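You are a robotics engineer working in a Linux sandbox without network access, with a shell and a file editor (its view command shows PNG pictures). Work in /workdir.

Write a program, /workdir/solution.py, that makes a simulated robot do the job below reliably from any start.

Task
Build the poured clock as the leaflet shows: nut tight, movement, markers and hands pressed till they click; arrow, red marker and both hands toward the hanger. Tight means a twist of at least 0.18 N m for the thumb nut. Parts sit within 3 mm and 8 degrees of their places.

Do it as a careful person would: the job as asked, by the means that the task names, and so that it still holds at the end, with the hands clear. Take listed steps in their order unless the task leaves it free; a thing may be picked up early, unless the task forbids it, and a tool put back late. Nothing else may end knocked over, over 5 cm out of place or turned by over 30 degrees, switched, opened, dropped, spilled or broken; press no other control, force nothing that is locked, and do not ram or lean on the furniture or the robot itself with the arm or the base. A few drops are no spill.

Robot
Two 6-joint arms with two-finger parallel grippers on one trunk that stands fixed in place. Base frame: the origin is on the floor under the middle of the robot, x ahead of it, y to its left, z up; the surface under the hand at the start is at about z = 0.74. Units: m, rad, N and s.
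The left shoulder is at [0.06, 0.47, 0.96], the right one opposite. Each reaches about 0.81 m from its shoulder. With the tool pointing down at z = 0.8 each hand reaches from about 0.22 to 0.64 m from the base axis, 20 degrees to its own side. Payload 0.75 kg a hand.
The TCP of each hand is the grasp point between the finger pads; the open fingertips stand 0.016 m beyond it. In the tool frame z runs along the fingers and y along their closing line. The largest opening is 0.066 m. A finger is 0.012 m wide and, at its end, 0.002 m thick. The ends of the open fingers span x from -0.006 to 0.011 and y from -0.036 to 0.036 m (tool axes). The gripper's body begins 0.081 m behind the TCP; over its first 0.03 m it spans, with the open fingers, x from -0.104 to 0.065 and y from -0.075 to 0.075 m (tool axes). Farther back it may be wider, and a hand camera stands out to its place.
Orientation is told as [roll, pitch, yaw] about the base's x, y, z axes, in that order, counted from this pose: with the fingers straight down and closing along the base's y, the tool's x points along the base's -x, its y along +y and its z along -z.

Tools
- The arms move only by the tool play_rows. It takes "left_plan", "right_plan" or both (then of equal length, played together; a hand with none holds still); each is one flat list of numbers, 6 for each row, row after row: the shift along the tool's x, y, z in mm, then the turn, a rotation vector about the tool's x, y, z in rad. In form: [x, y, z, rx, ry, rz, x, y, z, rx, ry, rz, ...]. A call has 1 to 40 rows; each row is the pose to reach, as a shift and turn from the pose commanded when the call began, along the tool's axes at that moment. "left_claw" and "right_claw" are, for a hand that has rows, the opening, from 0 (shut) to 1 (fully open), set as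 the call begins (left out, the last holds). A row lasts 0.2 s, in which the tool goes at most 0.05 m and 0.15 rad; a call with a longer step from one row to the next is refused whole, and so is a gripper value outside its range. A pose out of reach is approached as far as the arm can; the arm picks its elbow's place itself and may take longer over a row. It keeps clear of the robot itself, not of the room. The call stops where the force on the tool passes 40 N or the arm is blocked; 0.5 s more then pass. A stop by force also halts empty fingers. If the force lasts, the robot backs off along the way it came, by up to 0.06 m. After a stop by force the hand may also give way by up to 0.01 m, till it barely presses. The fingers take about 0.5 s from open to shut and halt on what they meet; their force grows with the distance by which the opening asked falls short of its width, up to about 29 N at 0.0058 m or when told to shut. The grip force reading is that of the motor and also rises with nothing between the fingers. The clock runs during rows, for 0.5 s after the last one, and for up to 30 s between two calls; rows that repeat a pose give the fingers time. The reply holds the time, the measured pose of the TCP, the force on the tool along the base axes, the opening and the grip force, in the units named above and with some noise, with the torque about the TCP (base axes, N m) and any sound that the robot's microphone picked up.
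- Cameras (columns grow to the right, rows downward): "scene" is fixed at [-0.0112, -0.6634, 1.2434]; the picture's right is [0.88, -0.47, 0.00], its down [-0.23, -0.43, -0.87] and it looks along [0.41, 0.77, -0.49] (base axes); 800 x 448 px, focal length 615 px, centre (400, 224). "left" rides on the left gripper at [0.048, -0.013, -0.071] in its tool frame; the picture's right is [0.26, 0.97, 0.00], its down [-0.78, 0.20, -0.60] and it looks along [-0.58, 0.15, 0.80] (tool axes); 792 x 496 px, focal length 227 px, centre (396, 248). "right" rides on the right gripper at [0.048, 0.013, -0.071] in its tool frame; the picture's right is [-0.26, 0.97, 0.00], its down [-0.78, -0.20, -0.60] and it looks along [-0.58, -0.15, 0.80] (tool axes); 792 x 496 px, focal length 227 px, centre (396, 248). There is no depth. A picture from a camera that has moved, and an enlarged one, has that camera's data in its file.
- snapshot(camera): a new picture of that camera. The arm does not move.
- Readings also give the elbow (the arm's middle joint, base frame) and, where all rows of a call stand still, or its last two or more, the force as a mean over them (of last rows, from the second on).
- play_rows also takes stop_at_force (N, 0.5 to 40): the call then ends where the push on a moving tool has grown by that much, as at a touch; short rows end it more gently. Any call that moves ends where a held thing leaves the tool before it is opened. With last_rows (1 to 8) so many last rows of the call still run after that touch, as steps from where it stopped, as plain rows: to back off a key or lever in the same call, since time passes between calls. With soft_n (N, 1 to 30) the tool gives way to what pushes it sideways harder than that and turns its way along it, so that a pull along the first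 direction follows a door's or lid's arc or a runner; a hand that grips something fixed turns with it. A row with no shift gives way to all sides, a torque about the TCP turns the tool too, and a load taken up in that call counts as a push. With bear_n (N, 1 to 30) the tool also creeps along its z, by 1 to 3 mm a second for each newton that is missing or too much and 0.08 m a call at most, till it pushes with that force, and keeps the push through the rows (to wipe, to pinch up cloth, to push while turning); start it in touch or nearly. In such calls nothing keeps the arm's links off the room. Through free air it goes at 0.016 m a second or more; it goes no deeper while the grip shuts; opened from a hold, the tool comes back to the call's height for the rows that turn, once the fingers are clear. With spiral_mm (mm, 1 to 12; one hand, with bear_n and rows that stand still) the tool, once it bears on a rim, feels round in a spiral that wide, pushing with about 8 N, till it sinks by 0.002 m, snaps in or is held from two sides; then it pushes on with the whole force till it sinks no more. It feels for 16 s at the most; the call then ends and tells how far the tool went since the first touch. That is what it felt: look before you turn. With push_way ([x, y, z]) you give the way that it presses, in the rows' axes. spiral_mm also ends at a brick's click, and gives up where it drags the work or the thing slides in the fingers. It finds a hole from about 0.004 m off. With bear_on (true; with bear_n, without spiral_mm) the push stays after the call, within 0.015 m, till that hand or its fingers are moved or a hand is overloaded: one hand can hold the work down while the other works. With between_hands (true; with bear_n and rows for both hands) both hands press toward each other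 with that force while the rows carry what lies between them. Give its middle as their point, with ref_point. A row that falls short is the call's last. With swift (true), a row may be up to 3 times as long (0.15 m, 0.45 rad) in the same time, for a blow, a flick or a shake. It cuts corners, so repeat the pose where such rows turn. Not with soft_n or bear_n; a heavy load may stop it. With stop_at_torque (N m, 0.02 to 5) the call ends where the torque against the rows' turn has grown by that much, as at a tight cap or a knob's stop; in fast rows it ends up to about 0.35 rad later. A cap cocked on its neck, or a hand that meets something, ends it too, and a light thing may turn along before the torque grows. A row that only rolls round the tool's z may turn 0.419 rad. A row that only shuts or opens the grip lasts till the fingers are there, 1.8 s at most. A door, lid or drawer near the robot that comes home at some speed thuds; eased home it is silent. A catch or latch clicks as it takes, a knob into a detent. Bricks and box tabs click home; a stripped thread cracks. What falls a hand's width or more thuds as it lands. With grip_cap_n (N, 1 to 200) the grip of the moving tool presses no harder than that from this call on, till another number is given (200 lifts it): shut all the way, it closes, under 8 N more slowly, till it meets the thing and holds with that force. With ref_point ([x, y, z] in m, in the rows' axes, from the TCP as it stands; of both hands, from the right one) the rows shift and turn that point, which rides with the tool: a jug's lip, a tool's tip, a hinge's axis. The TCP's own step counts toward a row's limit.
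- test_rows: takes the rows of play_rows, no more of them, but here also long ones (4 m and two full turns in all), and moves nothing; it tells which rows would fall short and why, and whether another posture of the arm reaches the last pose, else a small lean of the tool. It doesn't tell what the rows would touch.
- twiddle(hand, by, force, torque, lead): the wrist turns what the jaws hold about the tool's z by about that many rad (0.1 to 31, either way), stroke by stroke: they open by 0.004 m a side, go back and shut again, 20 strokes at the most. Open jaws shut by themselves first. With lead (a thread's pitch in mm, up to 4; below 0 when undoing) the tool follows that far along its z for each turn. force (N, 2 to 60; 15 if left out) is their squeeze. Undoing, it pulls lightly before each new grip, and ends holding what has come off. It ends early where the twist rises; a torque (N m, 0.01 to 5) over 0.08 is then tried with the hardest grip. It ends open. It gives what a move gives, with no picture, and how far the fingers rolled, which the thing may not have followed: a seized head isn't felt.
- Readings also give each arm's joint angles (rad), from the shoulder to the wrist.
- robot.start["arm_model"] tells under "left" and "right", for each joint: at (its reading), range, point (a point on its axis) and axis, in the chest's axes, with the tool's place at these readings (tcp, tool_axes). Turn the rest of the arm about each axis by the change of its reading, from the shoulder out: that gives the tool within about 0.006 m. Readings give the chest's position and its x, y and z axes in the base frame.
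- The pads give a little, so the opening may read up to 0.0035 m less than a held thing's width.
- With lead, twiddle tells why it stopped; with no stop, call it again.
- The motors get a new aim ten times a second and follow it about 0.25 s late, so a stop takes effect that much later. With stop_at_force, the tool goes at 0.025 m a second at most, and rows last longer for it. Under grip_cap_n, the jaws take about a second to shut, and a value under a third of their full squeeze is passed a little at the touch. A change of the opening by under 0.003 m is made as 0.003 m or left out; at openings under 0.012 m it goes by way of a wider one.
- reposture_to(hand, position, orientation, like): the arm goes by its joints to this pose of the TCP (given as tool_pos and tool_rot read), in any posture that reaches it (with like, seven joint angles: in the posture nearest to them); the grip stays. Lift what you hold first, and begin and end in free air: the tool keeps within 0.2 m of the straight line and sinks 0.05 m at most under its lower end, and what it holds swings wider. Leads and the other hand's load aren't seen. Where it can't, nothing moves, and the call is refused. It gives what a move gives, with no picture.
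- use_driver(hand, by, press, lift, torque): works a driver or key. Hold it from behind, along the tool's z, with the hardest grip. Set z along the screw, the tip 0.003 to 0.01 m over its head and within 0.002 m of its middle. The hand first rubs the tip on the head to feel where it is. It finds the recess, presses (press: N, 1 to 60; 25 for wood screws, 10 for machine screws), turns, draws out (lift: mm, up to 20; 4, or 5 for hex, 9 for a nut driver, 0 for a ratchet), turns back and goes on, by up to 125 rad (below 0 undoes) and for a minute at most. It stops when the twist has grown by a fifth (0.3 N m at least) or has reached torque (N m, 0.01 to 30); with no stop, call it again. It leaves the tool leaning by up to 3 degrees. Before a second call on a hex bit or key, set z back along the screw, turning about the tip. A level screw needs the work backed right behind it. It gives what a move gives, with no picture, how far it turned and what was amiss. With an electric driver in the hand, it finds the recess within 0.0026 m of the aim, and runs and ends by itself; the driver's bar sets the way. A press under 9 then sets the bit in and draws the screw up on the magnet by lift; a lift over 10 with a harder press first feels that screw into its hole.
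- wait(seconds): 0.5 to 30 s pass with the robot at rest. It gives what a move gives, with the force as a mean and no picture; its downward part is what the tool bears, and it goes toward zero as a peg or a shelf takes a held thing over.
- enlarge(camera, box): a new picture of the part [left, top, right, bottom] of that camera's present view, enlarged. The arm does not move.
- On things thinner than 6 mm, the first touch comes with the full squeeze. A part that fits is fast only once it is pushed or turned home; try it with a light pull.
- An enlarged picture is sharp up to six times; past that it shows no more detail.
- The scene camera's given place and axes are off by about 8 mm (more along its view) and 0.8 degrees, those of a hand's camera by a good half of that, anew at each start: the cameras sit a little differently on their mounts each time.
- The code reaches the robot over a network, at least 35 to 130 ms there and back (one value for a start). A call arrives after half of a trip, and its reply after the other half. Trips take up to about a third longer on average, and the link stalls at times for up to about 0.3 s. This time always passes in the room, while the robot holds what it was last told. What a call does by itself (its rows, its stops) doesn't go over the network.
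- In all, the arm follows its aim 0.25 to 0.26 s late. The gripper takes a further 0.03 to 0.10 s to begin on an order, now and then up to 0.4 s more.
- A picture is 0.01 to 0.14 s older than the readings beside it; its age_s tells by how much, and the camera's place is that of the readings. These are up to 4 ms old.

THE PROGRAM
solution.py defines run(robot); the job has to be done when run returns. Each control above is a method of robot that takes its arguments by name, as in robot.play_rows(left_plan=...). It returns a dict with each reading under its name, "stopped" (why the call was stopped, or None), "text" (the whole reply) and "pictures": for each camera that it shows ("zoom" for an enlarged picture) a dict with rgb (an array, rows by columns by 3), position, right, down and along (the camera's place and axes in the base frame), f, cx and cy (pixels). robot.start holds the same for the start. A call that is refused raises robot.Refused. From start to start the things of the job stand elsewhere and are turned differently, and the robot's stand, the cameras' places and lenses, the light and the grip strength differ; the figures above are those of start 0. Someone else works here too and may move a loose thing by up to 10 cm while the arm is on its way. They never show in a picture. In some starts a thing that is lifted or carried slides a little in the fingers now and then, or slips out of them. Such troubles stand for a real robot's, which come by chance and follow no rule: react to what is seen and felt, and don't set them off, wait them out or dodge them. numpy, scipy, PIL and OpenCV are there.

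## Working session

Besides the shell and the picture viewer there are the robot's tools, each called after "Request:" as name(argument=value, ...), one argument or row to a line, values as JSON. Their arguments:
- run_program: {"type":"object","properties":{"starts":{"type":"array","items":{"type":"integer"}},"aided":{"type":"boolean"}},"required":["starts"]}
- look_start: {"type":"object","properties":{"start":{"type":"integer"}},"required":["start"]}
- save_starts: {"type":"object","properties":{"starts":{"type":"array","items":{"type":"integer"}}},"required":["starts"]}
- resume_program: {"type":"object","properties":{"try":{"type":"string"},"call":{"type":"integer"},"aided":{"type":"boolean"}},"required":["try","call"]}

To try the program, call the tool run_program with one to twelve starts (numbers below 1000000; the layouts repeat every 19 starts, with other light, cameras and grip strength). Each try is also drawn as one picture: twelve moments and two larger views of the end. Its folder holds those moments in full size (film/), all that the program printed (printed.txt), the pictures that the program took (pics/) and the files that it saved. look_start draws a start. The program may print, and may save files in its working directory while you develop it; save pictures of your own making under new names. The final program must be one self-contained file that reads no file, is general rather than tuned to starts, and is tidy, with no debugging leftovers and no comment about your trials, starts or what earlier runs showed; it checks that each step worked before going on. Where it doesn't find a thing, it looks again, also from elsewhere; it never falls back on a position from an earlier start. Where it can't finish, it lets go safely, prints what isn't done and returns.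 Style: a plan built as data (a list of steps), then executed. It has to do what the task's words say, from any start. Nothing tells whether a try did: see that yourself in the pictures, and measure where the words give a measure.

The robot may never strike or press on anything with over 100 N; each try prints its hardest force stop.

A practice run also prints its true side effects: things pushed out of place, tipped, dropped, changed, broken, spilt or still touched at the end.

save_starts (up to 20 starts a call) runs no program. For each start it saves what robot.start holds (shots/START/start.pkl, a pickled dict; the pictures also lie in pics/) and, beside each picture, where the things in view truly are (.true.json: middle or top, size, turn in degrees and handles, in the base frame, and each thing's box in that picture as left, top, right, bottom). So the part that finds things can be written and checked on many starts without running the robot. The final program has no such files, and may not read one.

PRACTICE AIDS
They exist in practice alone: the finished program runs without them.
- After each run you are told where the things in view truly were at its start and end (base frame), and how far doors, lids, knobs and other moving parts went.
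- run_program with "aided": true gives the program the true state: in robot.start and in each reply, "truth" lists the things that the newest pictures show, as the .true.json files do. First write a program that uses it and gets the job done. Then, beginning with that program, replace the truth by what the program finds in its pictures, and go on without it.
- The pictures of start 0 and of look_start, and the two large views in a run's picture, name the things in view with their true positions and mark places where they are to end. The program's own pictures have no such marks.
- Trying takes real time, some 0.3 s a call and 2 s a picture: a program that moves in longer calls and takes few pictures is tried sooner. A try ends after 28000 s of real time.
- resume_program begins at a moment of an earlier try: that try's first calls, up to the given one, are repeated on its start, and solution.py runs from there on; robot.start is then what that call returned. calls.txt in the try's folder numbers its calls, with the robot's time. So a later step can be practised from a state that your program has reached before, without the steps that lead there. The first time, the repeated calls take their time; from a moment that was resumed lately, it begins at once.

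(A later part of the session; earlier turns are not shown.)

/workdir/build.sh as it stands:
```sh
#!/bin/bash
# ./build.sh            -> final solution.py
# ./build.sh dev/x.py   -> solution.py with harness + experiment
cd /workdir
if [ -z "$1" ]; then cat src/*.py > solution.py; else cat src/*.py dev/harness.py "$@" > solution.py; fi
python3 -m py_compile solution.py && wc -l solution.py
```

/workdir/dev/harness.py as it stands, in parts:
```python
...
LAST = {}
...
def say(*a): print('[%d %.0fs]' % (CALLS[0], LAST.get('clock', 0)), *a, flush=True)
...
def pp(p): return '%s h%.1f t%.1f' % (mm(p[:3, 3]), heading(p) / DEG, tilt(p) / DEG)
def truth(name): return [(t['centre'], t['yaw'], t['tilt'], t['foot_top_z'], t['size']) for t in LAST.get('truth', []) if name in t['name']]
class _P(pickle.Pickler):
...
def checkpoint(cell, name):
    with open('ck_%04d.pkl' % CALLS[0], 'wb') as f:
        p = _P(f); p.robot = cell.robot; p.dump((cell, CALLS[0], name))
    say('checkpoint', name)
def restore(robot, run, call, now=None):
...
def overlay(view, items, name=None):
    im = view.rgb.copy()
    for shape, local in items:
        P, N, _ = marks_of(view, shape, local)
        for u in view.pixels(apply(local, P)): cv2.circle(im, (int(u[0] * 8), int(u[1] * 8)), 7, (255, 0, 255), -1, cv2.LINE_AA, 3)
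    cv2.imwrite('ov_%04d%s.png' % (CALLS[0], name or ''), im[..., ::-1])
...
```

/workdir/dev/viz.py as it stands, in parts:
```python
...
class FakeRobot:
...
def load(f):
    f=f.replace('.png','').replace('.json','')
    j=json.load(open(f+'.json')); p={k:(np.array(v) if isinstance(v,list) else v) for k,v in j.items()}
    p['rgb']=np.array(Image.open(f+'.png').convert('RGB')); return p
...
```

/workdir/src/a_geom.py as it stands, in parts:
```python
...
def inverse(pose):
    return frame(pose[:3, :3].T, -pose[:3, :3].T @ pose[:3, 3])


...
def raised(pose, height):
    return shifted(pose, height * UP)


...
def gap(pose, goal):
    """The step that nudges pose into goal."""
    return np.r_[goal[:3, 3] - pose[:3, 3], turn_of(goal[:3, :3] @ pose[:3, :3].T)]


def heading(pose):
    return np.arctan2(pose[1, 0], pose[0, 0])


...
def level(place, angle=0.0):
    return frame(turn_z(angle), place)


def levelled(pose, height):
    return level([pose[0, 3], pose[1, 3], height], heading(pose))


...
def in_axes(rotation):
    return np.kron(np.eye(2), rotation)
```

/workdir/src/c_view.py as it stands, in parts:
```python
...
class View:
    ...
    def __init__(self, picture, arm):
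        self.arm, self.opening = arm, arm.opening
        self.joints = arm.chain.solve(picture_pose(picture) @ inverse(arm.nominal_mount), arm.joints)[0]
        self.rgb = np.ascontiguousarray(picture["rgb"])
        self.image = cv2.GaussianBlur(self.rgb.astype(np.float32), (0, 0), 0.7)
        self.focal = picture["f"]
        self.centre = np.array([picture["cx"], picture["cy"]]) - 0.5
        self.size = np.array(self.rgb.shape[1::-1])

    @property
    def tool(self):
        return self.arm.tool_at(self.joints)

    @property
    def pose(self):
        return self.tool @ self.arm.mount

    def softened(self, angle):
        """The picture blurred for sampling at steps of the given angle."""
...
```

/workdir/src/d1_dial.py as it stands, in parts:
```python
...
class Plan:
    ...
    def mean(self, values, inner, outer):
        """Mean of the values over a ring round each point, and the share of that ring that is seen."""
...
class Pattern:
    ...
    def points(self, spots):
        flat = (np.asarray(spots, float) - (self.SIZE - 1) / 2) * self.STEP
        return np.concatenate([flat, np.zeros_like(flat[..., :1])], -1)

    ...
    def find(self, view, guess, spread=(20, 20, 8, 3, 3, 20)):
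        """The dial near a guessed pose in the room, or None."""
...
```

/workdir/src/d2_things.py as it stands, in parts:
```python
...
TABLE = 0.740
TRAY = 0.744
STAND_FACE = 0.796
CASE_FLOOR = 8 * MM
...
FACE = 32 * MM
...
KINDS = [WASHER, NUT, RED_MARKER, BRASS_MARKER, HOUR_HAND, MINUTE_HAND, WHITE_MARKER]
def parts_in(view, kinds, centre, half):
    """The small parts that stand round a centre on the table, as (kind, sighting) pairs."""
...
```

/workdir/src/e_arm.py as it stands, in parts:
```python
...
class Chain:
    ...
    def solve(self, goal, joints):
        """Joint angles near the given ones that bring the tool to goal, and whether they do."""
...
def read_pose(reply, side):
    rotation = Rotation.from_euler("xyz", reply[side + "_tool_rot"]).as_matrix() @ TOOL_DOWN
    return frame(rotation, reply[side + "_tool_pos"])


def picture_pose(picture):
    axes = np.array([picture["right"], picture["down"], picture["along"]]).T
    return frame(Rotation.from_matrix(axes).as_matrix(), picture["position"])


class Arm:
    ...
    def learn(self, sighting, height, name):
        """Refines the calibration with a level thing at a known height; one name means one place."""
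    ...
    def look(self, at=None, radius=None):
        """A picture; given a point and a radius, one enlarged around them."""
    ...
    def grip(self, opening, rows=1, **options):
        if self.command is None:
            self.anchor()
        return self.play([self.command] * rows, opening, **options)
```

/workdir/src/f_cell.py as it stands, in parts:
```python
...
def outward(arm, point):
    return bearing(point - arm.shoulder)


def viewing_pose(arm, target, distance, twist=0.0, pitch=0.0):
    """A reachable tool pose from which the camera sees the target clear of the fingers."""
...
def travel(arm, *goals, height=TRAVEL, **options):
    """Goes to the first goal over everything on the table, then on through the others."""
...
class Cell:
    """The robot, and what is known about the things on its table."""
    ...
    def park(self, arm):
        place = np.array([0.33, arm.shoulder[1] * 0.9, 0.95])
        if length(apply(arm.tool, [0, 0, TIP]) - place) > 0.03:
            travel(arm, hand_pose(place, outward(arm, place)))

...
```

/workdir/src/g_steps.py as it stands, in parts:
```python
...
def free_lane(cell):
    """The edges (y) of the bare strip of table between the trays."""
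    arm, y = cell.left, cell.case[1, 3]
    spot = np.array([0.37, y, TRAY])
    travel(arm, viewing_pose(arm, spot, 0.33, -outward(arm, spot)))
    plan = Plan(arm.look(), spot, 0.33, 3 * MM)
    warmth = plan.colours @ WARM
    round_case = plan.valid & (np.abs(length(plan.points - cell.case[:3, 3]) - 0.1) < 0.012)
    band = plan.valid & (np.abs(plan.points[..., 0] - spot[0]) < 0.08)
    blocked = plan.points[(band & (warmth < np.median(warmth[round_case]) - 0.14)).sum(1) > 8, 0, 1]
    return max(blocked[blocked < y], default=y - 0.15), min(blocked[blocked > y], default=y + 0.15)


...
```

```bash
cd /workdir && cat > t1.py <<'E'
exec(open('dev/viz.py').read())
for runs,n0 in ((('013_start0','015_start0','016_start0'),0),(('013_start8',),8),(('013_start10',),10)):
  r=FakeRobot(n0); cell=Cell(r); arm=cell.left; A=[];B=[];lab=[]
  P=[(read_pose(r.start,'left'),picture_pose(r.start['pictures']['left']),0,None)]
  for run in runs:
    L=pickle.load(open(f'runs/{run}/log.pkl','rb')); fs=sorted(f for f in glob.glob(f'runs/{run}/pics/*.json') if 'true' not in f); last=None
    k=len(fs)-sum(name in('snapshot','enlarge') for n,name,a,rep in L)
    for n,name,a,rep in L:
        if 'left_tool_pos' in rep: last=rep
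        if name in('snapshot','enlarge'):
            p=json.load(open(fs[k])); k+=1
            if last is not None: P.append((read_pose(last,'left'),picture_pose(p),n,last))
  for T,C,n,_ in P:
    B.append(gap(T,C@inverse(arm.nominal_mount))); A.append(np.hstack([in_axes(T[:3,:3]),np.eye(6)]))
  A,B=np.array(A),np.array(B)
  x=np.linalg.solve(np.einsum('kij,kil->jl',A,A)+0.02*np.eye(12),np.einsum('kij,ki->j',A,B)); print(x*1e3); R=(B-A@x)*1e3
  print('before',np.sqrt((B**2).mean(0))*1e3,'after',np.sqrt((R**2).mean(0)), 'median',np.median(np.abs(R),0))
  if n0==0:
    for (T,C,n,_),r_ in zip(P,R): print(n,np.round(r_,2))
E
python3 t1.py
```

```text
[ 0.867  -0.6654  0.8824  0.9577 -1.8347 -0.0382  0.8943  0.5899  1.0963  0.7807  0.9392  0.6858]
before [0.4286 0.6508 0.3574 1.1735 1.1563 1.09  ] after [0.1503 0.1667 0.1877 0.6169 0.703  0.7351] median [0.1365 0.0755 0.1013 0.4059 0.424  0.4832]
0 [-0.02  0.06 -0.21  0.18  0.89 -0.7 ]
5 [ 0.28  0.08 -0.04 -1.03  0.18 -0.76]
7 [ 0.27 -0.36  0.03  0.41 -0.26  0.46]
9 [-0.17  0.13 -0.42  1.41 -0.97  0.3 ]
11 [-0.    0.35  0.1   0.25 -0.7  -0.9 ]
13 [ 0.05  0.24 -0.21 -0.97 -0.14  0.55]
15 [-0.2   0.09 -0.16 -0.24  2.39  1.94]
17 [ 0.15 -0.07  0.43 -0.71  0.31  0.3 ]
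19 [-0.16  0.17 -0.18  0.21  0.47 -0.69]
21 [-0.05 -0.18  0.19 -0.45  0.64 -0.5 ]
23 [ 0.13  0.24  0.    0.49  0.38 -0.24]
31 [ 0.18  0.03 -0.06  1.03 -0.61  1.06]
33 [-0.08 -0.03 -0.14  0.32 -0.23  0.76]
35 [ 0.19 -0.31  0.09  0.08 -0.45  0.14]
37 [ 0.08  0.02 -0.04 -0.48 -0.32  0.16]
39 [ 0.07 -0.02  0.06 -0.35  0.44 -1.12]
41 [ 0.06  0.07  0.01 -0.32 -0.02  0.17]
43 [ 0.17 -0.32  0.2   0.26  0.78  0.01]
45 [-0.09 -0.03  0.09  0.08  0.62 -0.83]
53 [-0.08  0.09  0.28  0.68 -0.85 -0.41]
61 [-0.16 -0.03 -0.16 -0.16 -0.25  0.24]
62 [ 0.18  0.08 -0.28  0.86 -0.84  1.08]
69 [-0.    0.01  0.    0.68 -1.08  1.49]
73 [-0.15  0.41 -0.    1.31  1.05  0.57]
75 [-0.24 -0.07 -0.16 -0.99 -0.17 -0.18]
77 [ 0.14 -0.05  0.08 -0.86  1.   -0.62]
81 [-0.06 -0.03  0.06  0.23 -0.94  0.01]
83 [-0.3   0.07 -0.01 -0.19  0.4  -0.06]
85 [-0.01 -0.01 -0.1  -0.72  0.3  -0.41]
89 [ 0.14 -0.02  0.03 -0.53  0.04 -1.34]
91 [-0.1  -0.22 -0.21 -0.33 -0.11 -0.21]
93 [-0.04 -0.11 -0.13 -0.2  -0.79 -0.29]
95 [ 0.07  0.07  0.23  0.58 -0.16  0.3 ]
97 [-0.17 -0.24  0.08 -0.41 -0.41  0.26]
99 [ 0.17  0.01  0.06  0.03 -0.24  0.7 ]
102 [-0.21 -0.1   0.52 -0.12 -0.34 -1.24]
[-1.2193  0.4407  0.8252 -2.2774  1.3239  2.4081 -1.0766 -0.2621  0.7319 -1.2434 -0.9072  2.1268]
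before [0.2569 0.5055 0.1801 1.2944 1.4278 0.989 ] after [0.2168 0.1936 0.1312 0.6469 1.1262 0.8254] median [0.1361 0.1735 0.093  0.5778 0.6941 0.3561]
[ 0.5168 -0.2656  0.9374 -0.4019 -3.6448  1.5376  0.4764  0.3351  0.9973  0.0376  2.4144  2.3797]
before [0.1566 0.3265 0.1179 1.4158 1.2496 1.1507] after [0.114  0.1723 0.0999 0.5616 0.7412 0.7578] median [0.0795 0.0912 0.0606 0.305  0.6337 0.5505]
```

```bash
cd /workdir && python3 - <<'E'
s=open('src/c_view.py').read()
s=s.replace('''        self.arm, self.opening = arm, arm.opening
        self.joints = arm.chain.solve(picture_pose(picture) @ inverse(arm.nominal_mount), arm.joints)[0]
''','''        self.arm, self.opening, self.joints = arm, arm.opening, arm.joints
''')
s=s.replace('''    @property
    def in_hand(self):''','''    def standing(self, height):
        """Its pose if it stands level at a known height: the picture tells its direction best."""
        eye, pose = self.view.pose[:3, 3], self.pose
        return level(eye + (pose[:3, 3] - eye) * (height - eye[2]) / (pose[2, 3] - eye[2]), heading(pose))

    @property
    def in_hand(self):''')
open('src/c_view.py','w').write(s)
s=open('src/d2_things.py').read()
s=s.replace('STAND_FACE = 0.796','STAND_FACE = 0.7945')
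open('src/d2_things.py','w').write(s)
s=open('src/g_steps.py').read()
s=s.replace('''    blocked = plan.points[(band & (warmth < np.median(warmth[round_case]) - 0.14)).sum(1) > 8, 0, 1]''','''    blocked = plan.points[(band & (warmth < np.median(warmth[round_case]) - 0.07)).sum(1) > 12, 0, 1]''')
open('src/g_steps.py','w').write(s)
E
cat > dev/x8.py <<'E'
def experiment(robot):
    cell = restore(robot, '016_start0', 102); arm = cell.right
    cell.dial = raised(cell.case, FACE); mid = cell.dial[:3, 3]
    cell.park(cell.left)
    for d, tw, p in ((0.25, 0, 0), (0.17, 0, 0.5), (0.17, 1.2, 0), (0.17, -1.2, 0)):
        travel(arm, viewing_pose(arm, mid, d, tw, p)); s = cell.pattern.find(arm.look(), cell.dial, (20, 20, 15, 6, 6, 10))
        say(pp(s.pose), s.count); arm.learn(s, TABLE + FACE, 'dial'); cell.dial = levelled(s.pose, TABLE + FACE); say('   ', pp(s.pose), arm.errors[:9])
    cell.parts = []
    for x, y in ((0.36, -0.2), (0.5, -0.2), (0.66, -0.2)):
        spot = np.array([x, y, TRAY]); travel(arm, viewing_pose(arm, spot, 0.3, -outward(arm, spot) * 0.6)); v = arm.look(spot, 0.14); t = time.time()
        found = parts_in(v, KINDS, spot, 0.2); overlay(v, [(k.shape, s.local) for k, s in found])
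        for k, s in found: say(k.name, pp(s.pose), round(s.quality, 2))
        say(time.time() - t); cell.parts += [(k, s.pose) for k, s in found]
        print([(t['name'], t['centre'], t['size'], t['foot_top_z'], t['yaw']) for t in LAST['truth'] if 'hand' in t['name']])
    arm.grip(0.066); checkpoint(cell, 'surveyed')
E
./build.sh dev/x8.py
```

```text
1343 solution.py
```

Request:
resume_program(
  try="016_start0",
  call=102,
  aided=true,
)

```text
start 0: the program ran to its end; ended at 135 s after 16 calls; force stops 0; side effects: none; picture: runs/017_start0/film.png
truly, at the start (base frame, m): clock case middle [0.391, 0.11, 0.753], turned -78.0 degrees; poured dial middle [0.447, 0.381, 0.792], turned -81.0 degrees; rubber washer middle [0.442, -0.126, 0.754], turned 89.0 degrees; clock movement middle [0.291, 0.356, 0.771], turned -81.0 degrees; thumb nut middle [0.496, -0.149, 0.748], turned -31.0 degrees; twelve marker middle [0.285, -0.224, 0.75], turned 89.0 degrees; hour marker middle [0.334, -0.277, 0.75], turned 89.0 degrees; hour marker middle [0.287, -0.12, 0.75], turned 89.0 degrees; quarter marker middle [0.336, -0.173, 0.75], turned 89.0 degrees; hour marker middle [0.385, -0.226, 0.75], turned 89.0 degrees; hour marker middle [0.284, -0.276, 0.75], turned 89.0 degrees; quarter marker middle [0.387, -0.122, 0.75], turned 89.0 degrees; hour marker middle [0.286, -0.172, 0.75], turned 89.0 degrees; hour marker middle [0.335, -0.225, 0.75], turned 89.0 degrees; quarter marker middle [0.384, -0.278, 0.75], turned 89.0 degrees; hour marker middle [0.337, -0.121, 0.75], turned 89.0 degrees
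truly, at the end (base frame, m): clock case middle [0.364, 0.075, 0.753], turned -65.0 degrees; poured dial middle [0.342, 0.064, 0.77], turned -65.0 degrees; rubber washer middle [0.442, -0.126, 0.754], turned 89.0 degrees; clock movement middle [0.338, 0.063, 0.775], turned -65.0 degrees; thumb nut middle [0.496, -0.149, 0.748], turned -31.0 degrees; twelve marker middle [0.285, -0.224, 0.75], turned 89.0 degrees; hour marker middle [0.334, -0.277, 0.75], turned 89.0 degrees; hour marker middle [0.385, -0.226, 0.75], turned 89.0 degrees; hour marker middle [0.284, -0.276, 0.75], turned 89.0 degrees; quarter marker middle [0.387, -0.122, 0.75], turned 89.0 degrees; hour marker middle [0.335, -0.225, 0.75], turned 89.0 degrees; quarter marker middle [0.384, -0.278, 0.75], turned 89.0 degrees; hour marker middle [0.386, -0.174, 0.75], turned 89.0 degrees; hour hand middle [0.47, -0.201, 0.748], turned -91.0 degrees; minute hand middle [0.48, -0.266, 0.749], turned -91.0 degrees; dial tray middle [0.403, 0.374, 0.764], turned -81.0 degrees
[105 113s] [331.8  65.8 774.8] h25.2 t3.6 442
[105 113s]     [352.3  56.5 772. ] h25.9 t0.0 [-0.      0.0021  0.0009 -0.0612 -0.0078 -0.0106  0.     -0.     -0.0008]
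[107 115s] [352.7  56.2 772.8] h25.7 t0.6 437
[107 115s]     [352.6  55.3 772.1] h24.3 t0.0 [-0.0001 -0.0014 -0.0011 -0.063   0.0003  0.0162 -0.      0.     -0.0034]
[109 119s] [352.5  55.4 772.4] h24.3 t0.1 383
[109 119s]     [353.   55.7 772.1] h24.4 t0.0 [-0.0001  0.0021 -0.0035 -0.0634 -0.0011  0.0143  0.     -0.     -0.0024]
[111 124s] [353.4  55.6 772.3] h24.5 t0.2 386
[111 124s]     [353.4  55.5 772.2] h24.3 t0.1 [-0.      0.005  -0.0053 -0.0643 -0.0013  0.0175 -0.      0.     -0.0013]
[113 126s] rubber washer [ 450.2 -136.6  751.7] h0.0 t0.1 1.0
[113 126s] white marker [ 295.6 -128.2  745.3] h1.8 t0.1 0.97
[113 126s] white marker [ 345.3 -130.1  745.2] h0.4 t0.2 0.97
[113 126s] hour hand [ 456.5 -212.   745.6] h-2.1 t0.1 0.94
[113 126s] thumb nut [ 502.7 -160.8  744.8] h-0.3 t0.2 0.93
[113 126s] white marker [ 339.4 -285.1  745.5] h2.3 t0.1 0.9
[113 126s] white marker [ 393.1 -183.6  744.8] h-1.6 t0.2 0.9
[113 126s] white marker [ 289.8 -283.3  745.2] h-0.2 t0.4 0.88
[113 126s] white marker [ 391.  -235.3  745.4] h-1.4 t0.0 0.86
[113 126s] brass marker [ 343.7 -181.5  742.8] h-18.6 t0.9 0.85
[113 126s] red marker [ 291.1 -232.   740.6] h-0.3 t1.4 0.85
[113 126s] white marker [ 293.7 -180.   745.6] h-1.2 t0.3 0.84
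[113 126s] minute hand [ 454.1 -276.8  744.2] h-2.0 t0.4 0.83
[113 126s] white marker [ 341.5 -233.5  744.7] h-0.0 t0.3 0.81
[113 126s] brass marker [ 389.7 -287.4  742.8] h4.8 t0.1 0.64
[113 126s] 1.9855289459228516
[]
[115 130s] rubber washer [ 450.1 -136.7  752. ] h1.4 t0.2 1.0
[115 130s] thumb nut [ 504.2 -159.5  738.4] h-2.8 t0.9 1.0
[115 130s] hour hand [ 457.2 -211.8  744.5] h-2.2 t0.0 1.0
[115 130s] minute hand [ 455.2 -277.2  741.4] h-2.0 t0.3 0.76
[115 130s] 1.546339511871338
[]
[117 133s] 1.4801058769226074
[]
[118 135s] checkpoint surveyed
[118 135s] end; real 53 s
```

```bash
cd /workdir && ls -la src dev runs && wc -l src/*.py && cat build.sh
```

```text
dev:
total 84
drwxr-xr-x 2 agent agent 4096 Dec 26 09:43 .
drwxr-xr-x 9 agent agent 4096 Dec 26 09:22 ..
-rw-r--r-- 1 agent agent 3296 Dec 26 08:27 base.py
-rw-r--r-- 1 agent agent 1572 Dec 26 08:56 dims.py
-rw-r--r-- 1 agent agent 1101 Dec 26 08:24 e1.py
-rw-r--r-- 1 agent agent 1324 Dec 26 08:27 e2.py
-rw-r--r-- 1 agent agent  861 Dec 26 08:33 e3.py
-rw-r--r-- 1 agent agent 1966 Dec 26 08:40 e4.py
-rw-r--r-- 1 agent agent  774 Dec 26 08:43 e5.py
-rw-r--r-- 1 agent agent 1256 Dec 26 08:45 e6.py
-rw-r--r-- 1 agent agent 3216 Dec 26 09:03 harness.py
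-rw-r--r-- 1 agent agent 1100 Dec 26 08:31 off.py
-rw-r--r-- 1 agent agent 1834 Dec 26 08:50 viz.py
-rw-r--r-- 1 agent agent 1062 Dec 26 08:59 x1.py
-rw-r--r-- 1 agent agent 2900 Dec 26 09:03 x2.py
-rw-r--r-- 1 agent agent 1132 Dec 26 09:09 x3.py
-rw-r--r-- 1 agent agent 1963 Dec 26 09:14 x4.py
-rw-r--r-- 1 agent agent 1646 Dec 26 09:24 x5.py
-rw-r--r-- 1 agent agent 1268 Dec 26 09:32 x6.py
-rw-r--r-- 1 agent agent 1985 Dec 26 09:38 x7.py
-rw-r--r-- 1 agent agent 1189 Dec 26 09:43 x8.py

runs:
total 80
drwxr-xr-x 20 agent agent 4096 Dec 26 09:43 .
drwxr-xr-x  9 agent agent 4096 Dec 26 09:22 ..
drwxr-xr-x  4 agent agent 4096 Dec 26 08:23 002_start0
drwxr-xr-x  4 agent agent 4096 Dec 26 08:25 003_start0
drwxr-xr-x  4 agent agent 4096 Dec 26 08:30 004_start0
drwxr-xr-x  4 agent agent 4096 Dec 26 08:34 005_start0
drwxr-xr-x  4 agent agent 4096 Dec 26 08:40 006_start0
drwxr-xr-x  4 agent agent 4096 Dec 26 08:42 007_start0
drwxr-xr-x  4 agent agent 4096 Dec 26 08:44 008_start0
drwxr-xr-x  4 agent agent 4096 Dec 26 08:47 009_start0
drwxr-xr-x  4 agent agent 4096 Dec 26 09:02 010_start0
drwxr-xr-x  4 agent agent 4096 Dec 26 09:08 011_start0
drwxr-xr-x  4 agent agent 4096 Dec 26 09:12 012_start0
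drwxr-xr-x  4 agent agent 4096 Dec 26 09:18 013_start0
drwxr-xr-x  4 agent agent 4096 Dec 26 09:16 013_start10
drwxr-xr-x  4 agent agent 4096 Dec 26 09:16 013_start8
drwxr-xr-x  4 agent agent 4096 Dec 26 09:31 014_start0
drwxr-xr-x  4 agent agent 4096 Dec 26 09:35 015_start0
drwxr-xr-x  4 agent agent 4096 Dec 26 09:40 016_start0
drwxr-xr-x  4 agent agent 4096 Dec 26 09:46 017_start0

src:
total 80
drwxr-xr-x 2 agent agent  4096 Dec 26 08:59 .
drwxr-xr-x 9 agent agent  4096 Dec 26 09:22 ..
-rw-r--r-- 1 agent agent  2390 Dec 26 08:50 a_geom.py
-rw-r--r-- 1 agent agent 14408 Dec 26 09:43 c_view.py
-rw-r--r-- 1 agent agent  9484 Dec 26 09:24 d1_dial.py
-rw-r--r-- 1 agent agent  7345 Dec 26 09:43 d2_things.py
-rw-r--r-- 1 agent agent 16214 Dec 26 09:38 e_arm.py
-rw-r--r-- 1 agent agent  4858 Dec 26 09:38 f_cell.py
-rw-r--r-- 1 agent agent  4654 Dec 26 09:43 g_steps.py
  107 src/a_geom.py
  301 src/c_view.py
  177 src/d1_dial.py
  149 src/d2_things.py
  309 src/e_arm.py
  119 src/f_cell.py
  101 src/g_steps.py
 1263 total
#!/bin/bash
# ./build.sh            -> final solution.py
# ./build.sh dev/x.py   -> solution.py with harness + experiment
cd /workdir
if [ -z "$1" ]; then cat src/*.py > solution.py; else cat src/*.py dev/harness.py "$@" > solution.py; fi
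python3 -m py_compile solution.py && wc -l solution.py
```

```bash
cd /workdir && cat src/a_geom.py src/c_view.py
```

```text
"""Builds the poured clock with two soft arms, guided by the cameras on the hands."""
import cv2
import numpy as np
from scipy.spatial.transform import Rotation

MM = 0.001
DEG = np.pi / 180
UP = np.array([0.0, 0.0, 1.0])
TOOL_DOWN = np.diag([-1.0, 1.0, -1.0])


class Trouble(Exception):
    """Something did not go as it should; the step may be tried again."""


# ---------------------------------------------------------------- geometry

def turn(vector):
    return cv2.Rodrigues(np.asarray(vector, float))[0]


def turn_z(angle):
    return turn([0.0, 0.0, angle])


def turn_of(matrix):
    return Rotation.from_matrix(matrix).as_rotvec()


def frame(rotation=np.eye(3), place=(0.0, 0.0, 0.0)):
    pose = np.eye(4)
    pose[:3, :3], pose[:3, 3] = rotation, place
    return pose


def inverse(pose):
    return frame(pose[:3, :3].T, -pose[:3, :3].T @ pose[:3, 3])


def apply(pose, points):
    return np.asarray(points) @ pose[:3, :3].T + pose[:3, 3]


def shifted(pose, shift):
    return frame(pose[:3, :3], pose[:3, 3] + shift)


def raised(pose, height):
    return shifted(pose, height * UP)


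def nudged(pose, step):
    """The pose after a shift and a turn about its own origin, both along the outer axes."""
    return frame(turn(step[3:]) @ pose[:3, :3], pose[:3, 3] + step[:3])


def gap(pose, goal):
    """The step that nudges pose into goal."""
    return np.r_[goal[:3, 3] - pose[:3, 3], turn_of(goal[:3, :3] @ pose[:3, :3].T)]


def heading(pose):
    return np.arctan2(pose[1, 0], pose[0, 0])


def tilt(pose):
    return np.arccos(np.clip(pose[2, 2], -1, 1))


def level(place, angle=0.0):
    return frame(turn_z(angle), place)


def levelled(pose, height):
    return level([pose[0, 3], pose[1, 3], height], heading(pose))


def wrap(angle):
    return (angle + np.pi) % (2 * np.pi) - np.pi


def bearing(vector):
    return np.arctan2(vector[1], vector[0])


def way(angle):
    return np.array([np.cos(angle), np.sin(angle), 0.0])


def length(vector):
    return np.linalg.norm(vector, axis=-1)


def cross_matrix(v):
    return np.array([[0, -v[2], v[1]], [v[2], 0, -v[0]], [-v[1], v[0], 0]])


def lever(offset):
    """Maps a shift and turn at one point to the shift and turn at a point offset from it."""
    matrix = np.eye(6)
    matrix[:3, 3:] = -cross_matrix(offset)
    return matrix


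def in_axes(rotation):
    return np.kron(np.eye(2), rotation)


# ---------------------------------------------------------------- pictures and outline fitting

TIP = 16 * MM
PAD_MIDDLE = 2.7 * MM
# Each finger as convex blocks. A row (a, b, c, d) means a * x + b * out + c * back <= d, with
# out counted outward from the pad's end and back counted from the fingertip, in mm.
FINGER_BLOCKS = [
    np.array([[1, 0, -0.204, 7.7], [-1, 0, -0.359, 2.2], [0, -1, 0.099, 0], [0, 1, -0.427, 1.6],
              [0, 0, -1, 0], [0, 0, 1, 66]]),
    np.array([[1, 0, 0, 33], [-1, 0, 0, 26], [0, -1, 0, -4.5], [0, 1, 0, 28],
              [1, 0, -0.85, -21], [0, 0, -1, -44], [0, 0, 1, 85]]),
]


def sample(image, pixels):
    pixels = np.asarray(pixels, np.float32)
    if pixels.ndim == 2:
        return sample(image, pixels[None])[0]
    return cv2.remap(image, pixels[..., 0], pixels[..., 1], cv2.INTER_LINEAR, borderMode=cv2.BORDER_REPLICATE)


def behind_fingers(eye, points, opening, margin):
    """Which points (tool frame) the fingers hide from the eye."""
    hidden = np.zeros(len(points), bool)
    for side in (1, -1):
        start, ends = (np.stack([p[..., 0], side * p[..., 1] - opening / 2, TIP - p[..., 2]], -1) / MM
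                       for p in (eye, points))
        for block in FINGER_BLOCKS:
            rate = (ends - start) @ block[:, :3].T
            room = block[:, 3] + margin / MM - block[:, :3] @ start
            meet = room / np.where(np.abs(rate) < 1e-9, 1e-9, rate)
            enter = np.where(rate < 0, meet, 0).max(1)
            leave = np.where(rate >= 0, meet, 1).min(1)
            hidden |= enter < np.minimum(leave, 1)
    return hidden


class View:
    """A picture from a hand's camera, with the arm's state when it was taken."""

    def __init__(self, picture, arm):
        self.arm, self.opening, self.joints = arm, arm.opening, arm.joints
        self.rgb = np.ascontiguousarray(picture["rgb"])
        self.image = cv2.GaussianBlur(self.rgb.astype(np.float32), (0, 0), 0.7)
        self.focal = picture["f"]
        self.centre = np.array([picture["cx"], picture["cy"]]) - 0.5
        self.size = np.array(self.rgb.shape[1::-1])

    @property
    def tool(self):
        return self.arm.tool_at(self.joints)

    @property
    def pose(self):
        return self.tool @ self.arm.mount

    def softened(self, angle):
        """The picture blurred for sampling at steps of the given angle."""
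        blur = 0.4 * angle * self.focal
        return cv2.GaussianBlur(self.image, (0, 0), np.sqrt(blur ** 2 - 0.49)) if blur > 0.9 else self.image

    def pixels(self, points):
        """Where points given in the camera's frame fall in the picture."""
        return points[..., :2] / np.maximum(points[..., 2:], 1e-4) * self.focal + self.centre

    def project(self, points):
        return self.pixels(apply(inverse(self.pose), points))

    def rays(self, pixels):
        flat = (np.asarray(pixels, float) - self.centre) / self.focal
        return np.concatenate([flat, np.ones_like(flat[..., :1])], -1)

    def on_plane(self, pixels, height):
        pose = self.pose
        rays = self.rays(pixels) @ pose[:3, :3].T
        return pose[:3, 3] + rays * (height - pose[2, 3]) / np.minimum(rays[..., 2:], -1e-3)

    def shows(self, points, margin=0.7 * MM, border=4):
        """Which points (camera's frame) are in the picture and clear of the fingers."""
        pixels = self.pixels(points)
        inside = (points[:, 2] > 0.01) & ((pixels > border) & (pixels < self.size - 1 - border)).all(1)
        mount = self.arm.mount
        return inside & ~behind_fingers(mount[:3, 3], apply(mount, points), self.opening, margin)

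    def scan(self, pixels, normals, reach):
        """Colours along the normals, and the offsets (pixels) they belong to."""
        offsets = np.arange(-np.ceil(reach) - 2, np.ceil(reach) + 2.1, 0.5)
        return offsets, sample(self.image, pixels[:, None] + offsets[None, :, None] * normals[:, None])

    def edges(self, pixels, normals, reach, tones):
        """Offset and strength of the likeliest edge along each normal.

        A tone is a colour direction in which the inside exceeds the outside; zero means any change."""
        offsets, colours = self.scan(pixels, normals, reach)
        colours = np.log(colours + 25)
        change = colours[:, :-4] - colours[:, 4:]
        mean = change.mean(2, keepdims=True)
        free = np.sqrt(mean[..., 0] ** 2 + 2 * ((change - mean) ** 2).sum(2))
        strength = np.where(tones.any(1)[:, None], (change * tones[:, None]).sum(2), free)
        strength *= np.sqrt(np.exp(colours[:, 2:-2]).mean(2) / 150)
        offsets = offsets[2:-2]
        peak = (strength[:, 1:-1] >= strength[:, :-2]) & (strength[:, 1:-1] >= strength[:, 2:])
        merit = np.where(peak, np.sqrt(np.maximum(strength[:, 1:-1], 0)), 0)
        best = (merit * np.exp(-0.5 * (offsets[1:-1] / reach) ** 2)).argmax(1) + 1
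        rows = np.arange(len(best))
        before, at, after = (strength[rows, best + k] for k in (-1, 0, 1))
        fine = np.clip(0.25 * (before - after) / np.minimum(before - 2 * at + after, -1e-6), -0.25, 0.25)
        return offsets[best] + fine, np.where(peak[rows, best - 1], at, 0)


ANY = np.zeros(3)
LIGHT = np.ones(3) / 3
DARK = -LIGHT
WARM = np.array([0.7, 0.3, -1.0])
RED = np.array([1.0, -0.5, -0.5])
COOL = np.array([-1.0, 0.3, 0.7])


class Piece:
    """A convex piece of a thing. A solid one hides the pieces listed before it."""

    def __init__(self, corners, tone=ANY, solid=True, marks=40, keep=None):
        self.corners = np.array(corners, float) * MM
        self.tone, self.solid, self.marks, self.keep = tone, solid, marks, keep

    def outline(self, view, pose):
        """Marks on the outline (thing's frame), their outward normals and the outline itself (picture)."""
        pixels = view.pixels(apply(pose, self.corners))
        order = cv2.convexHull(pixels.astype(np.float32), clockwise=False, returnPoints=False).ravel()
        loop, corners = pixels[order], self.corners[order]
        sides = np.roll(loop, -1, 0) - loop
        spans = np.maximum(length(sides), 1e-9)
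        run = np.r_[0, np.cumsum(spans)]
        along = (np.arange(self.marks) + 0.5) / max(self.marks, 1) * run[-1]
        k = np.clip(np.searchsorted(run, along) - 1, 0, len(loop) - 1)
        share = ((along - run[k]) / spans[k])[:, None]
        points = corners[k] + share * (np.roll(corners, -1, 0) - corners)[k]
        return points, np.c_[sides[k, 1], -sides[k, 0]] / spans[k, None], loop


def outside_by(loop, pixels):
    """About how far the pixels lie outside a convex outline (negative inside)."""
    sides = np.roll(loop, -1, 0) - loop
    real = length(sides) > 1e-3
    normals = np.c_[sides[real, 1], -sides[real, 0]] / length(sides[real])[:, None]
    return ((pixels[:, None] - loop[real]) * normals).sum(2).max(1)


def marks_of(view, shape, pose, covers=()):
    """The visible marks of a shape whose pose in the camera's frame is given."""
    marks = []
    covers = [(loop, 2.0) for loop in covers]
    for piece in reversed(shape):
        points, normals, loop = piece.outline(view, pose)
        if len(points):
            seen = apply(pose, points)
            keep = view.shows(seen)
            if piece.keep:
                keep &= piece.keep(points / MM, inverse(pose)[:3, 3] / MM)
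            for cover, margin in covers:
                keep &= outside_by(cover, view.pixels(seen)) > margin
            marks.append((points[keep], normals[keep], np.tile(piece.tone, (keep.sum(), 1))))
        if piece.solid:
            covers.append((loop, 1.0))
    return [np.vstack(column) for column in zip(*marks)]


def loops_of(view, shape, pose):
    """The outlines of a thing's solid pieces, for use as covers."""
    return [piece.outline(view, pose)[2] for piece in shape if piece.solid]


def pixel_rates(view, pose, points):
    """How the points' pixels change with a nudge of the pose (camera's frame)."""
    seen = apply(pose, points)
    x, y, z = seen.T
    rates = view.focal / z[:, None, None] * np.stack([np.c_[z / z, 0 * z, -x / z], np.c_[0 * z, z / z, -y / z]], 1)
    return np.concatenate([rates, np.cross((seen - pose[:3, 3])[:, None], rates)], 2)


def belief(spread, axes=np.eye(3)):
    """Information matrix for standard deviations (mm, then degrees) along the given axes."""
    turned = in_axes(axes)
    return turned @ np.diag(1 / (np.array(spread) * np.repeat([MM, DEG], 3)) ** 2) @ turned.T


class Sighting:
    """A thing as found in a view: its pose in the camera's frame, how sure and how well it fits."""

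    def __init__(self, view, local, information, quality, count):
        self.view, self.local, self.information = view, local, information
        self.quality, self.count = quality, count

    @property
    def pose(self):
        return self.view.pose @ self.local

    def standing(self, height):
        """Its pose if it stands level at a known height: the picture tells its direction best."""
        eye, pose = self.view.pose[:3, 3], self.pose
        return level(eye + (pose[:3, 3] - eye) * (height - eye[2]) / (pose[2, 3] - eye[2]), heading(pose))

    @property
    def in_hand(self):
        return self.view.arm.mount @ self.local


def fit_outline(view, shape, start, expected, prior, slack, covers=()):
    """Moves a shape (camera's frame) till its outline lies on the picture's edges."""
    pose, data = start, np.zeros((6, 6))
    reach = max(slack * view.focal / max(start[2, 3], 0.03), 2.0)
    least = max(1.5, 0.25 * MM * view.focal / max(start[2, 3], 0.03))
    for last_round in range(-8, 1):
        points, normals, tones = marks_of(view, shape, pose, covers)
        if len(points) < 8:
            return Sighting(view, pose, data, 0.0, 0)
        pixels = view.pixels(apply(pose, points))
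        offsets, strength = view.edges(pixels, normals, reach, tones)
        found = pixels + offsets[:, None] * normals
        trust = np.clip((strength - 0.02) / 0.1, 0, 1)
        for _ in range(3):
            miss = ((found - view.pixels(apply(pose, points))) * normals).sum(1)
            rates = (pixel_rates(view, pose, points) * normals[:, :, None]).sum(1)
            weight = trust / (1 + (miss / (0.4 * reach)) ** 2) ** 2 / (0.5 * reach) ** 2
            data = rates.T @ (rates * weight[:, None])
            pose = nudged(pose, np.linalg.solve(data + prior, rates.T @ (weight * miss) + prior @ gap(pose, expected)))
        if reach <= least and last_round > -5:
            break
        reach = max(reach * 0.6, least)
    good = (np.abs(miss) < 0.6 * least) & (strength > 0.04)
    return Sighting(view, pose, data, good.mean(), int(good.sum()))


def fit_points(view, points, pixels, start, prior, blur):
    """The pose that puts the points on the pixels, its information matrix and which points agree."""
    pose = start
    for spread in blur * np.array([20, 10, 5, 2.5, 1.5, 1, 1]):
        miss = pixels - view.pixels(apply(pose, points))
        rates = pixel_rates(view, pose, points).reshape(-1, 6)
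        weight = np.repeat(1 / (1 + (length(miss) / (2 * spread)) ** 2) ** 2 / blur ** 2, 2)
        data = rates.T @ (rates * weight[:, None])
        pose = nudged(pose, np.linalg.solve(data + prior, rates.T @ (weight * miss.ravel()) + prior @ gap(pose, start)))
    return pose, data, length(miss) < 3 * blur


def fit_placed(view, shape, guess, spread, slack, covers=()):
    """Fits a thing whose place in the room is roughly known; spread is along the room's axes."""
    camera = view.pose
    local = inverse(camera) @ guess
    return fit_outline(view, shape, local, local, belief(spread, camera[:3, :3].T), slack, covers)


def finger_marks(opening, eye):
    """Points on the fingers' outlines (tool frame), their edges' directions, and points inside."""
    marks = []
    for side in (1, -1):
        near, far, outer = (np.array([x * MM, side * (opening / 2 + out * MM), TIP])
                            for x, out in ((7.7, 0), (-2.2, 0), (7.7, 1.6)))
        lines = [(outer, 0.03 * np.array([0.204, side * 0.427, -1]), 14), (near, outer - near, 2)]
        if side * (eye[1] - near[1]) > 0.099 * (TIP - eye[2]):
            lines.append((near, 0.03 * np.array([0.204, side * 0.099, -1]), 14))
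        else:
            lines += [(near, far - near, 8), (far, 0.03 * np.array([-0.359, side * 0.099, -1]), 14)]
        for start, span, count in lines:
            for share in (np.arange(count) + 0.7) / (count + 0.4):
                marks.append((start + share * span, span, (0.002, side * (opening / 2 + 0.005), 0)))
    return [np.array(column) for column in zip(*marks)]


def find_mount(view, nominal):
    """The camera's true pose on the gripper, from the outlines of the open fingers."""
    points, spans, inner = finger_marks(view.opening, nominal[:3, 3])

    def in_picture(pose):
        pixels = view.pixels(apply(pose, points))
        along = view.pixels(apply(pose, points + 0.01 * spans)) - pixels
        normals = np.c_[along[:, 1], -along[:, 0]] / length(along)[:, None]
        return pixels, normals * np.sign(((pixels - view.pixels(apply(pose, inner))) * normals).sum(1))[:, None]

    def contrast(pose):
        pixels, normals = in_picture(pose)
        return (sample(shade, pixels + 4 * normals) - sample(shade, pixels - 4 * normals)).sum()

    shade = cv2.GaussianBlur(np.clip(view.image.max(2), 70, 130), (0, 0), 1.5)
    expected = inverse(nominal)
    pose = max((inverse(shifted(nominal, shift)) for shift in np.mgrid[-14:15:2, -14:15:2, -16:17:4].reshape(3, -1).T * MM),
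               key=contrast)
    prior = belief([4, 4, 4, 0.3, 0.3, 0.3])
    for reach in (6, 4, 3, 2, 2):
        pixels, normals = in_picture(pose)
        offsets, strength = view.edges(pixels, normals, reach, np.tile(DARK, (len(pixels), 1)))
        found = pixels + offsets[:, None] * normals
        for _ in range(4):
            miss = ((found - view.pixels(apply(pose, points))) * normals).sum(1)
            rates = (pixel_rates(view, pose, points) * normals[:, :, None]).sum(1)
            weight = (strength > 0.15) / (1 + (miss / (0.25 * reach)) ** 2) ** 2 / (0.2 * reach) ** 2
            pose = nudged(pose, np.linalg.solve(rates.T @ (rates * weight[:, None]) + prior,
                                                rates.T @ (weight * miss) + prior @ gap(pose, expected)))
    return inverse(pose), ((np.abs(miss) < 0.6) & (strength > 0.15)).mean()
```

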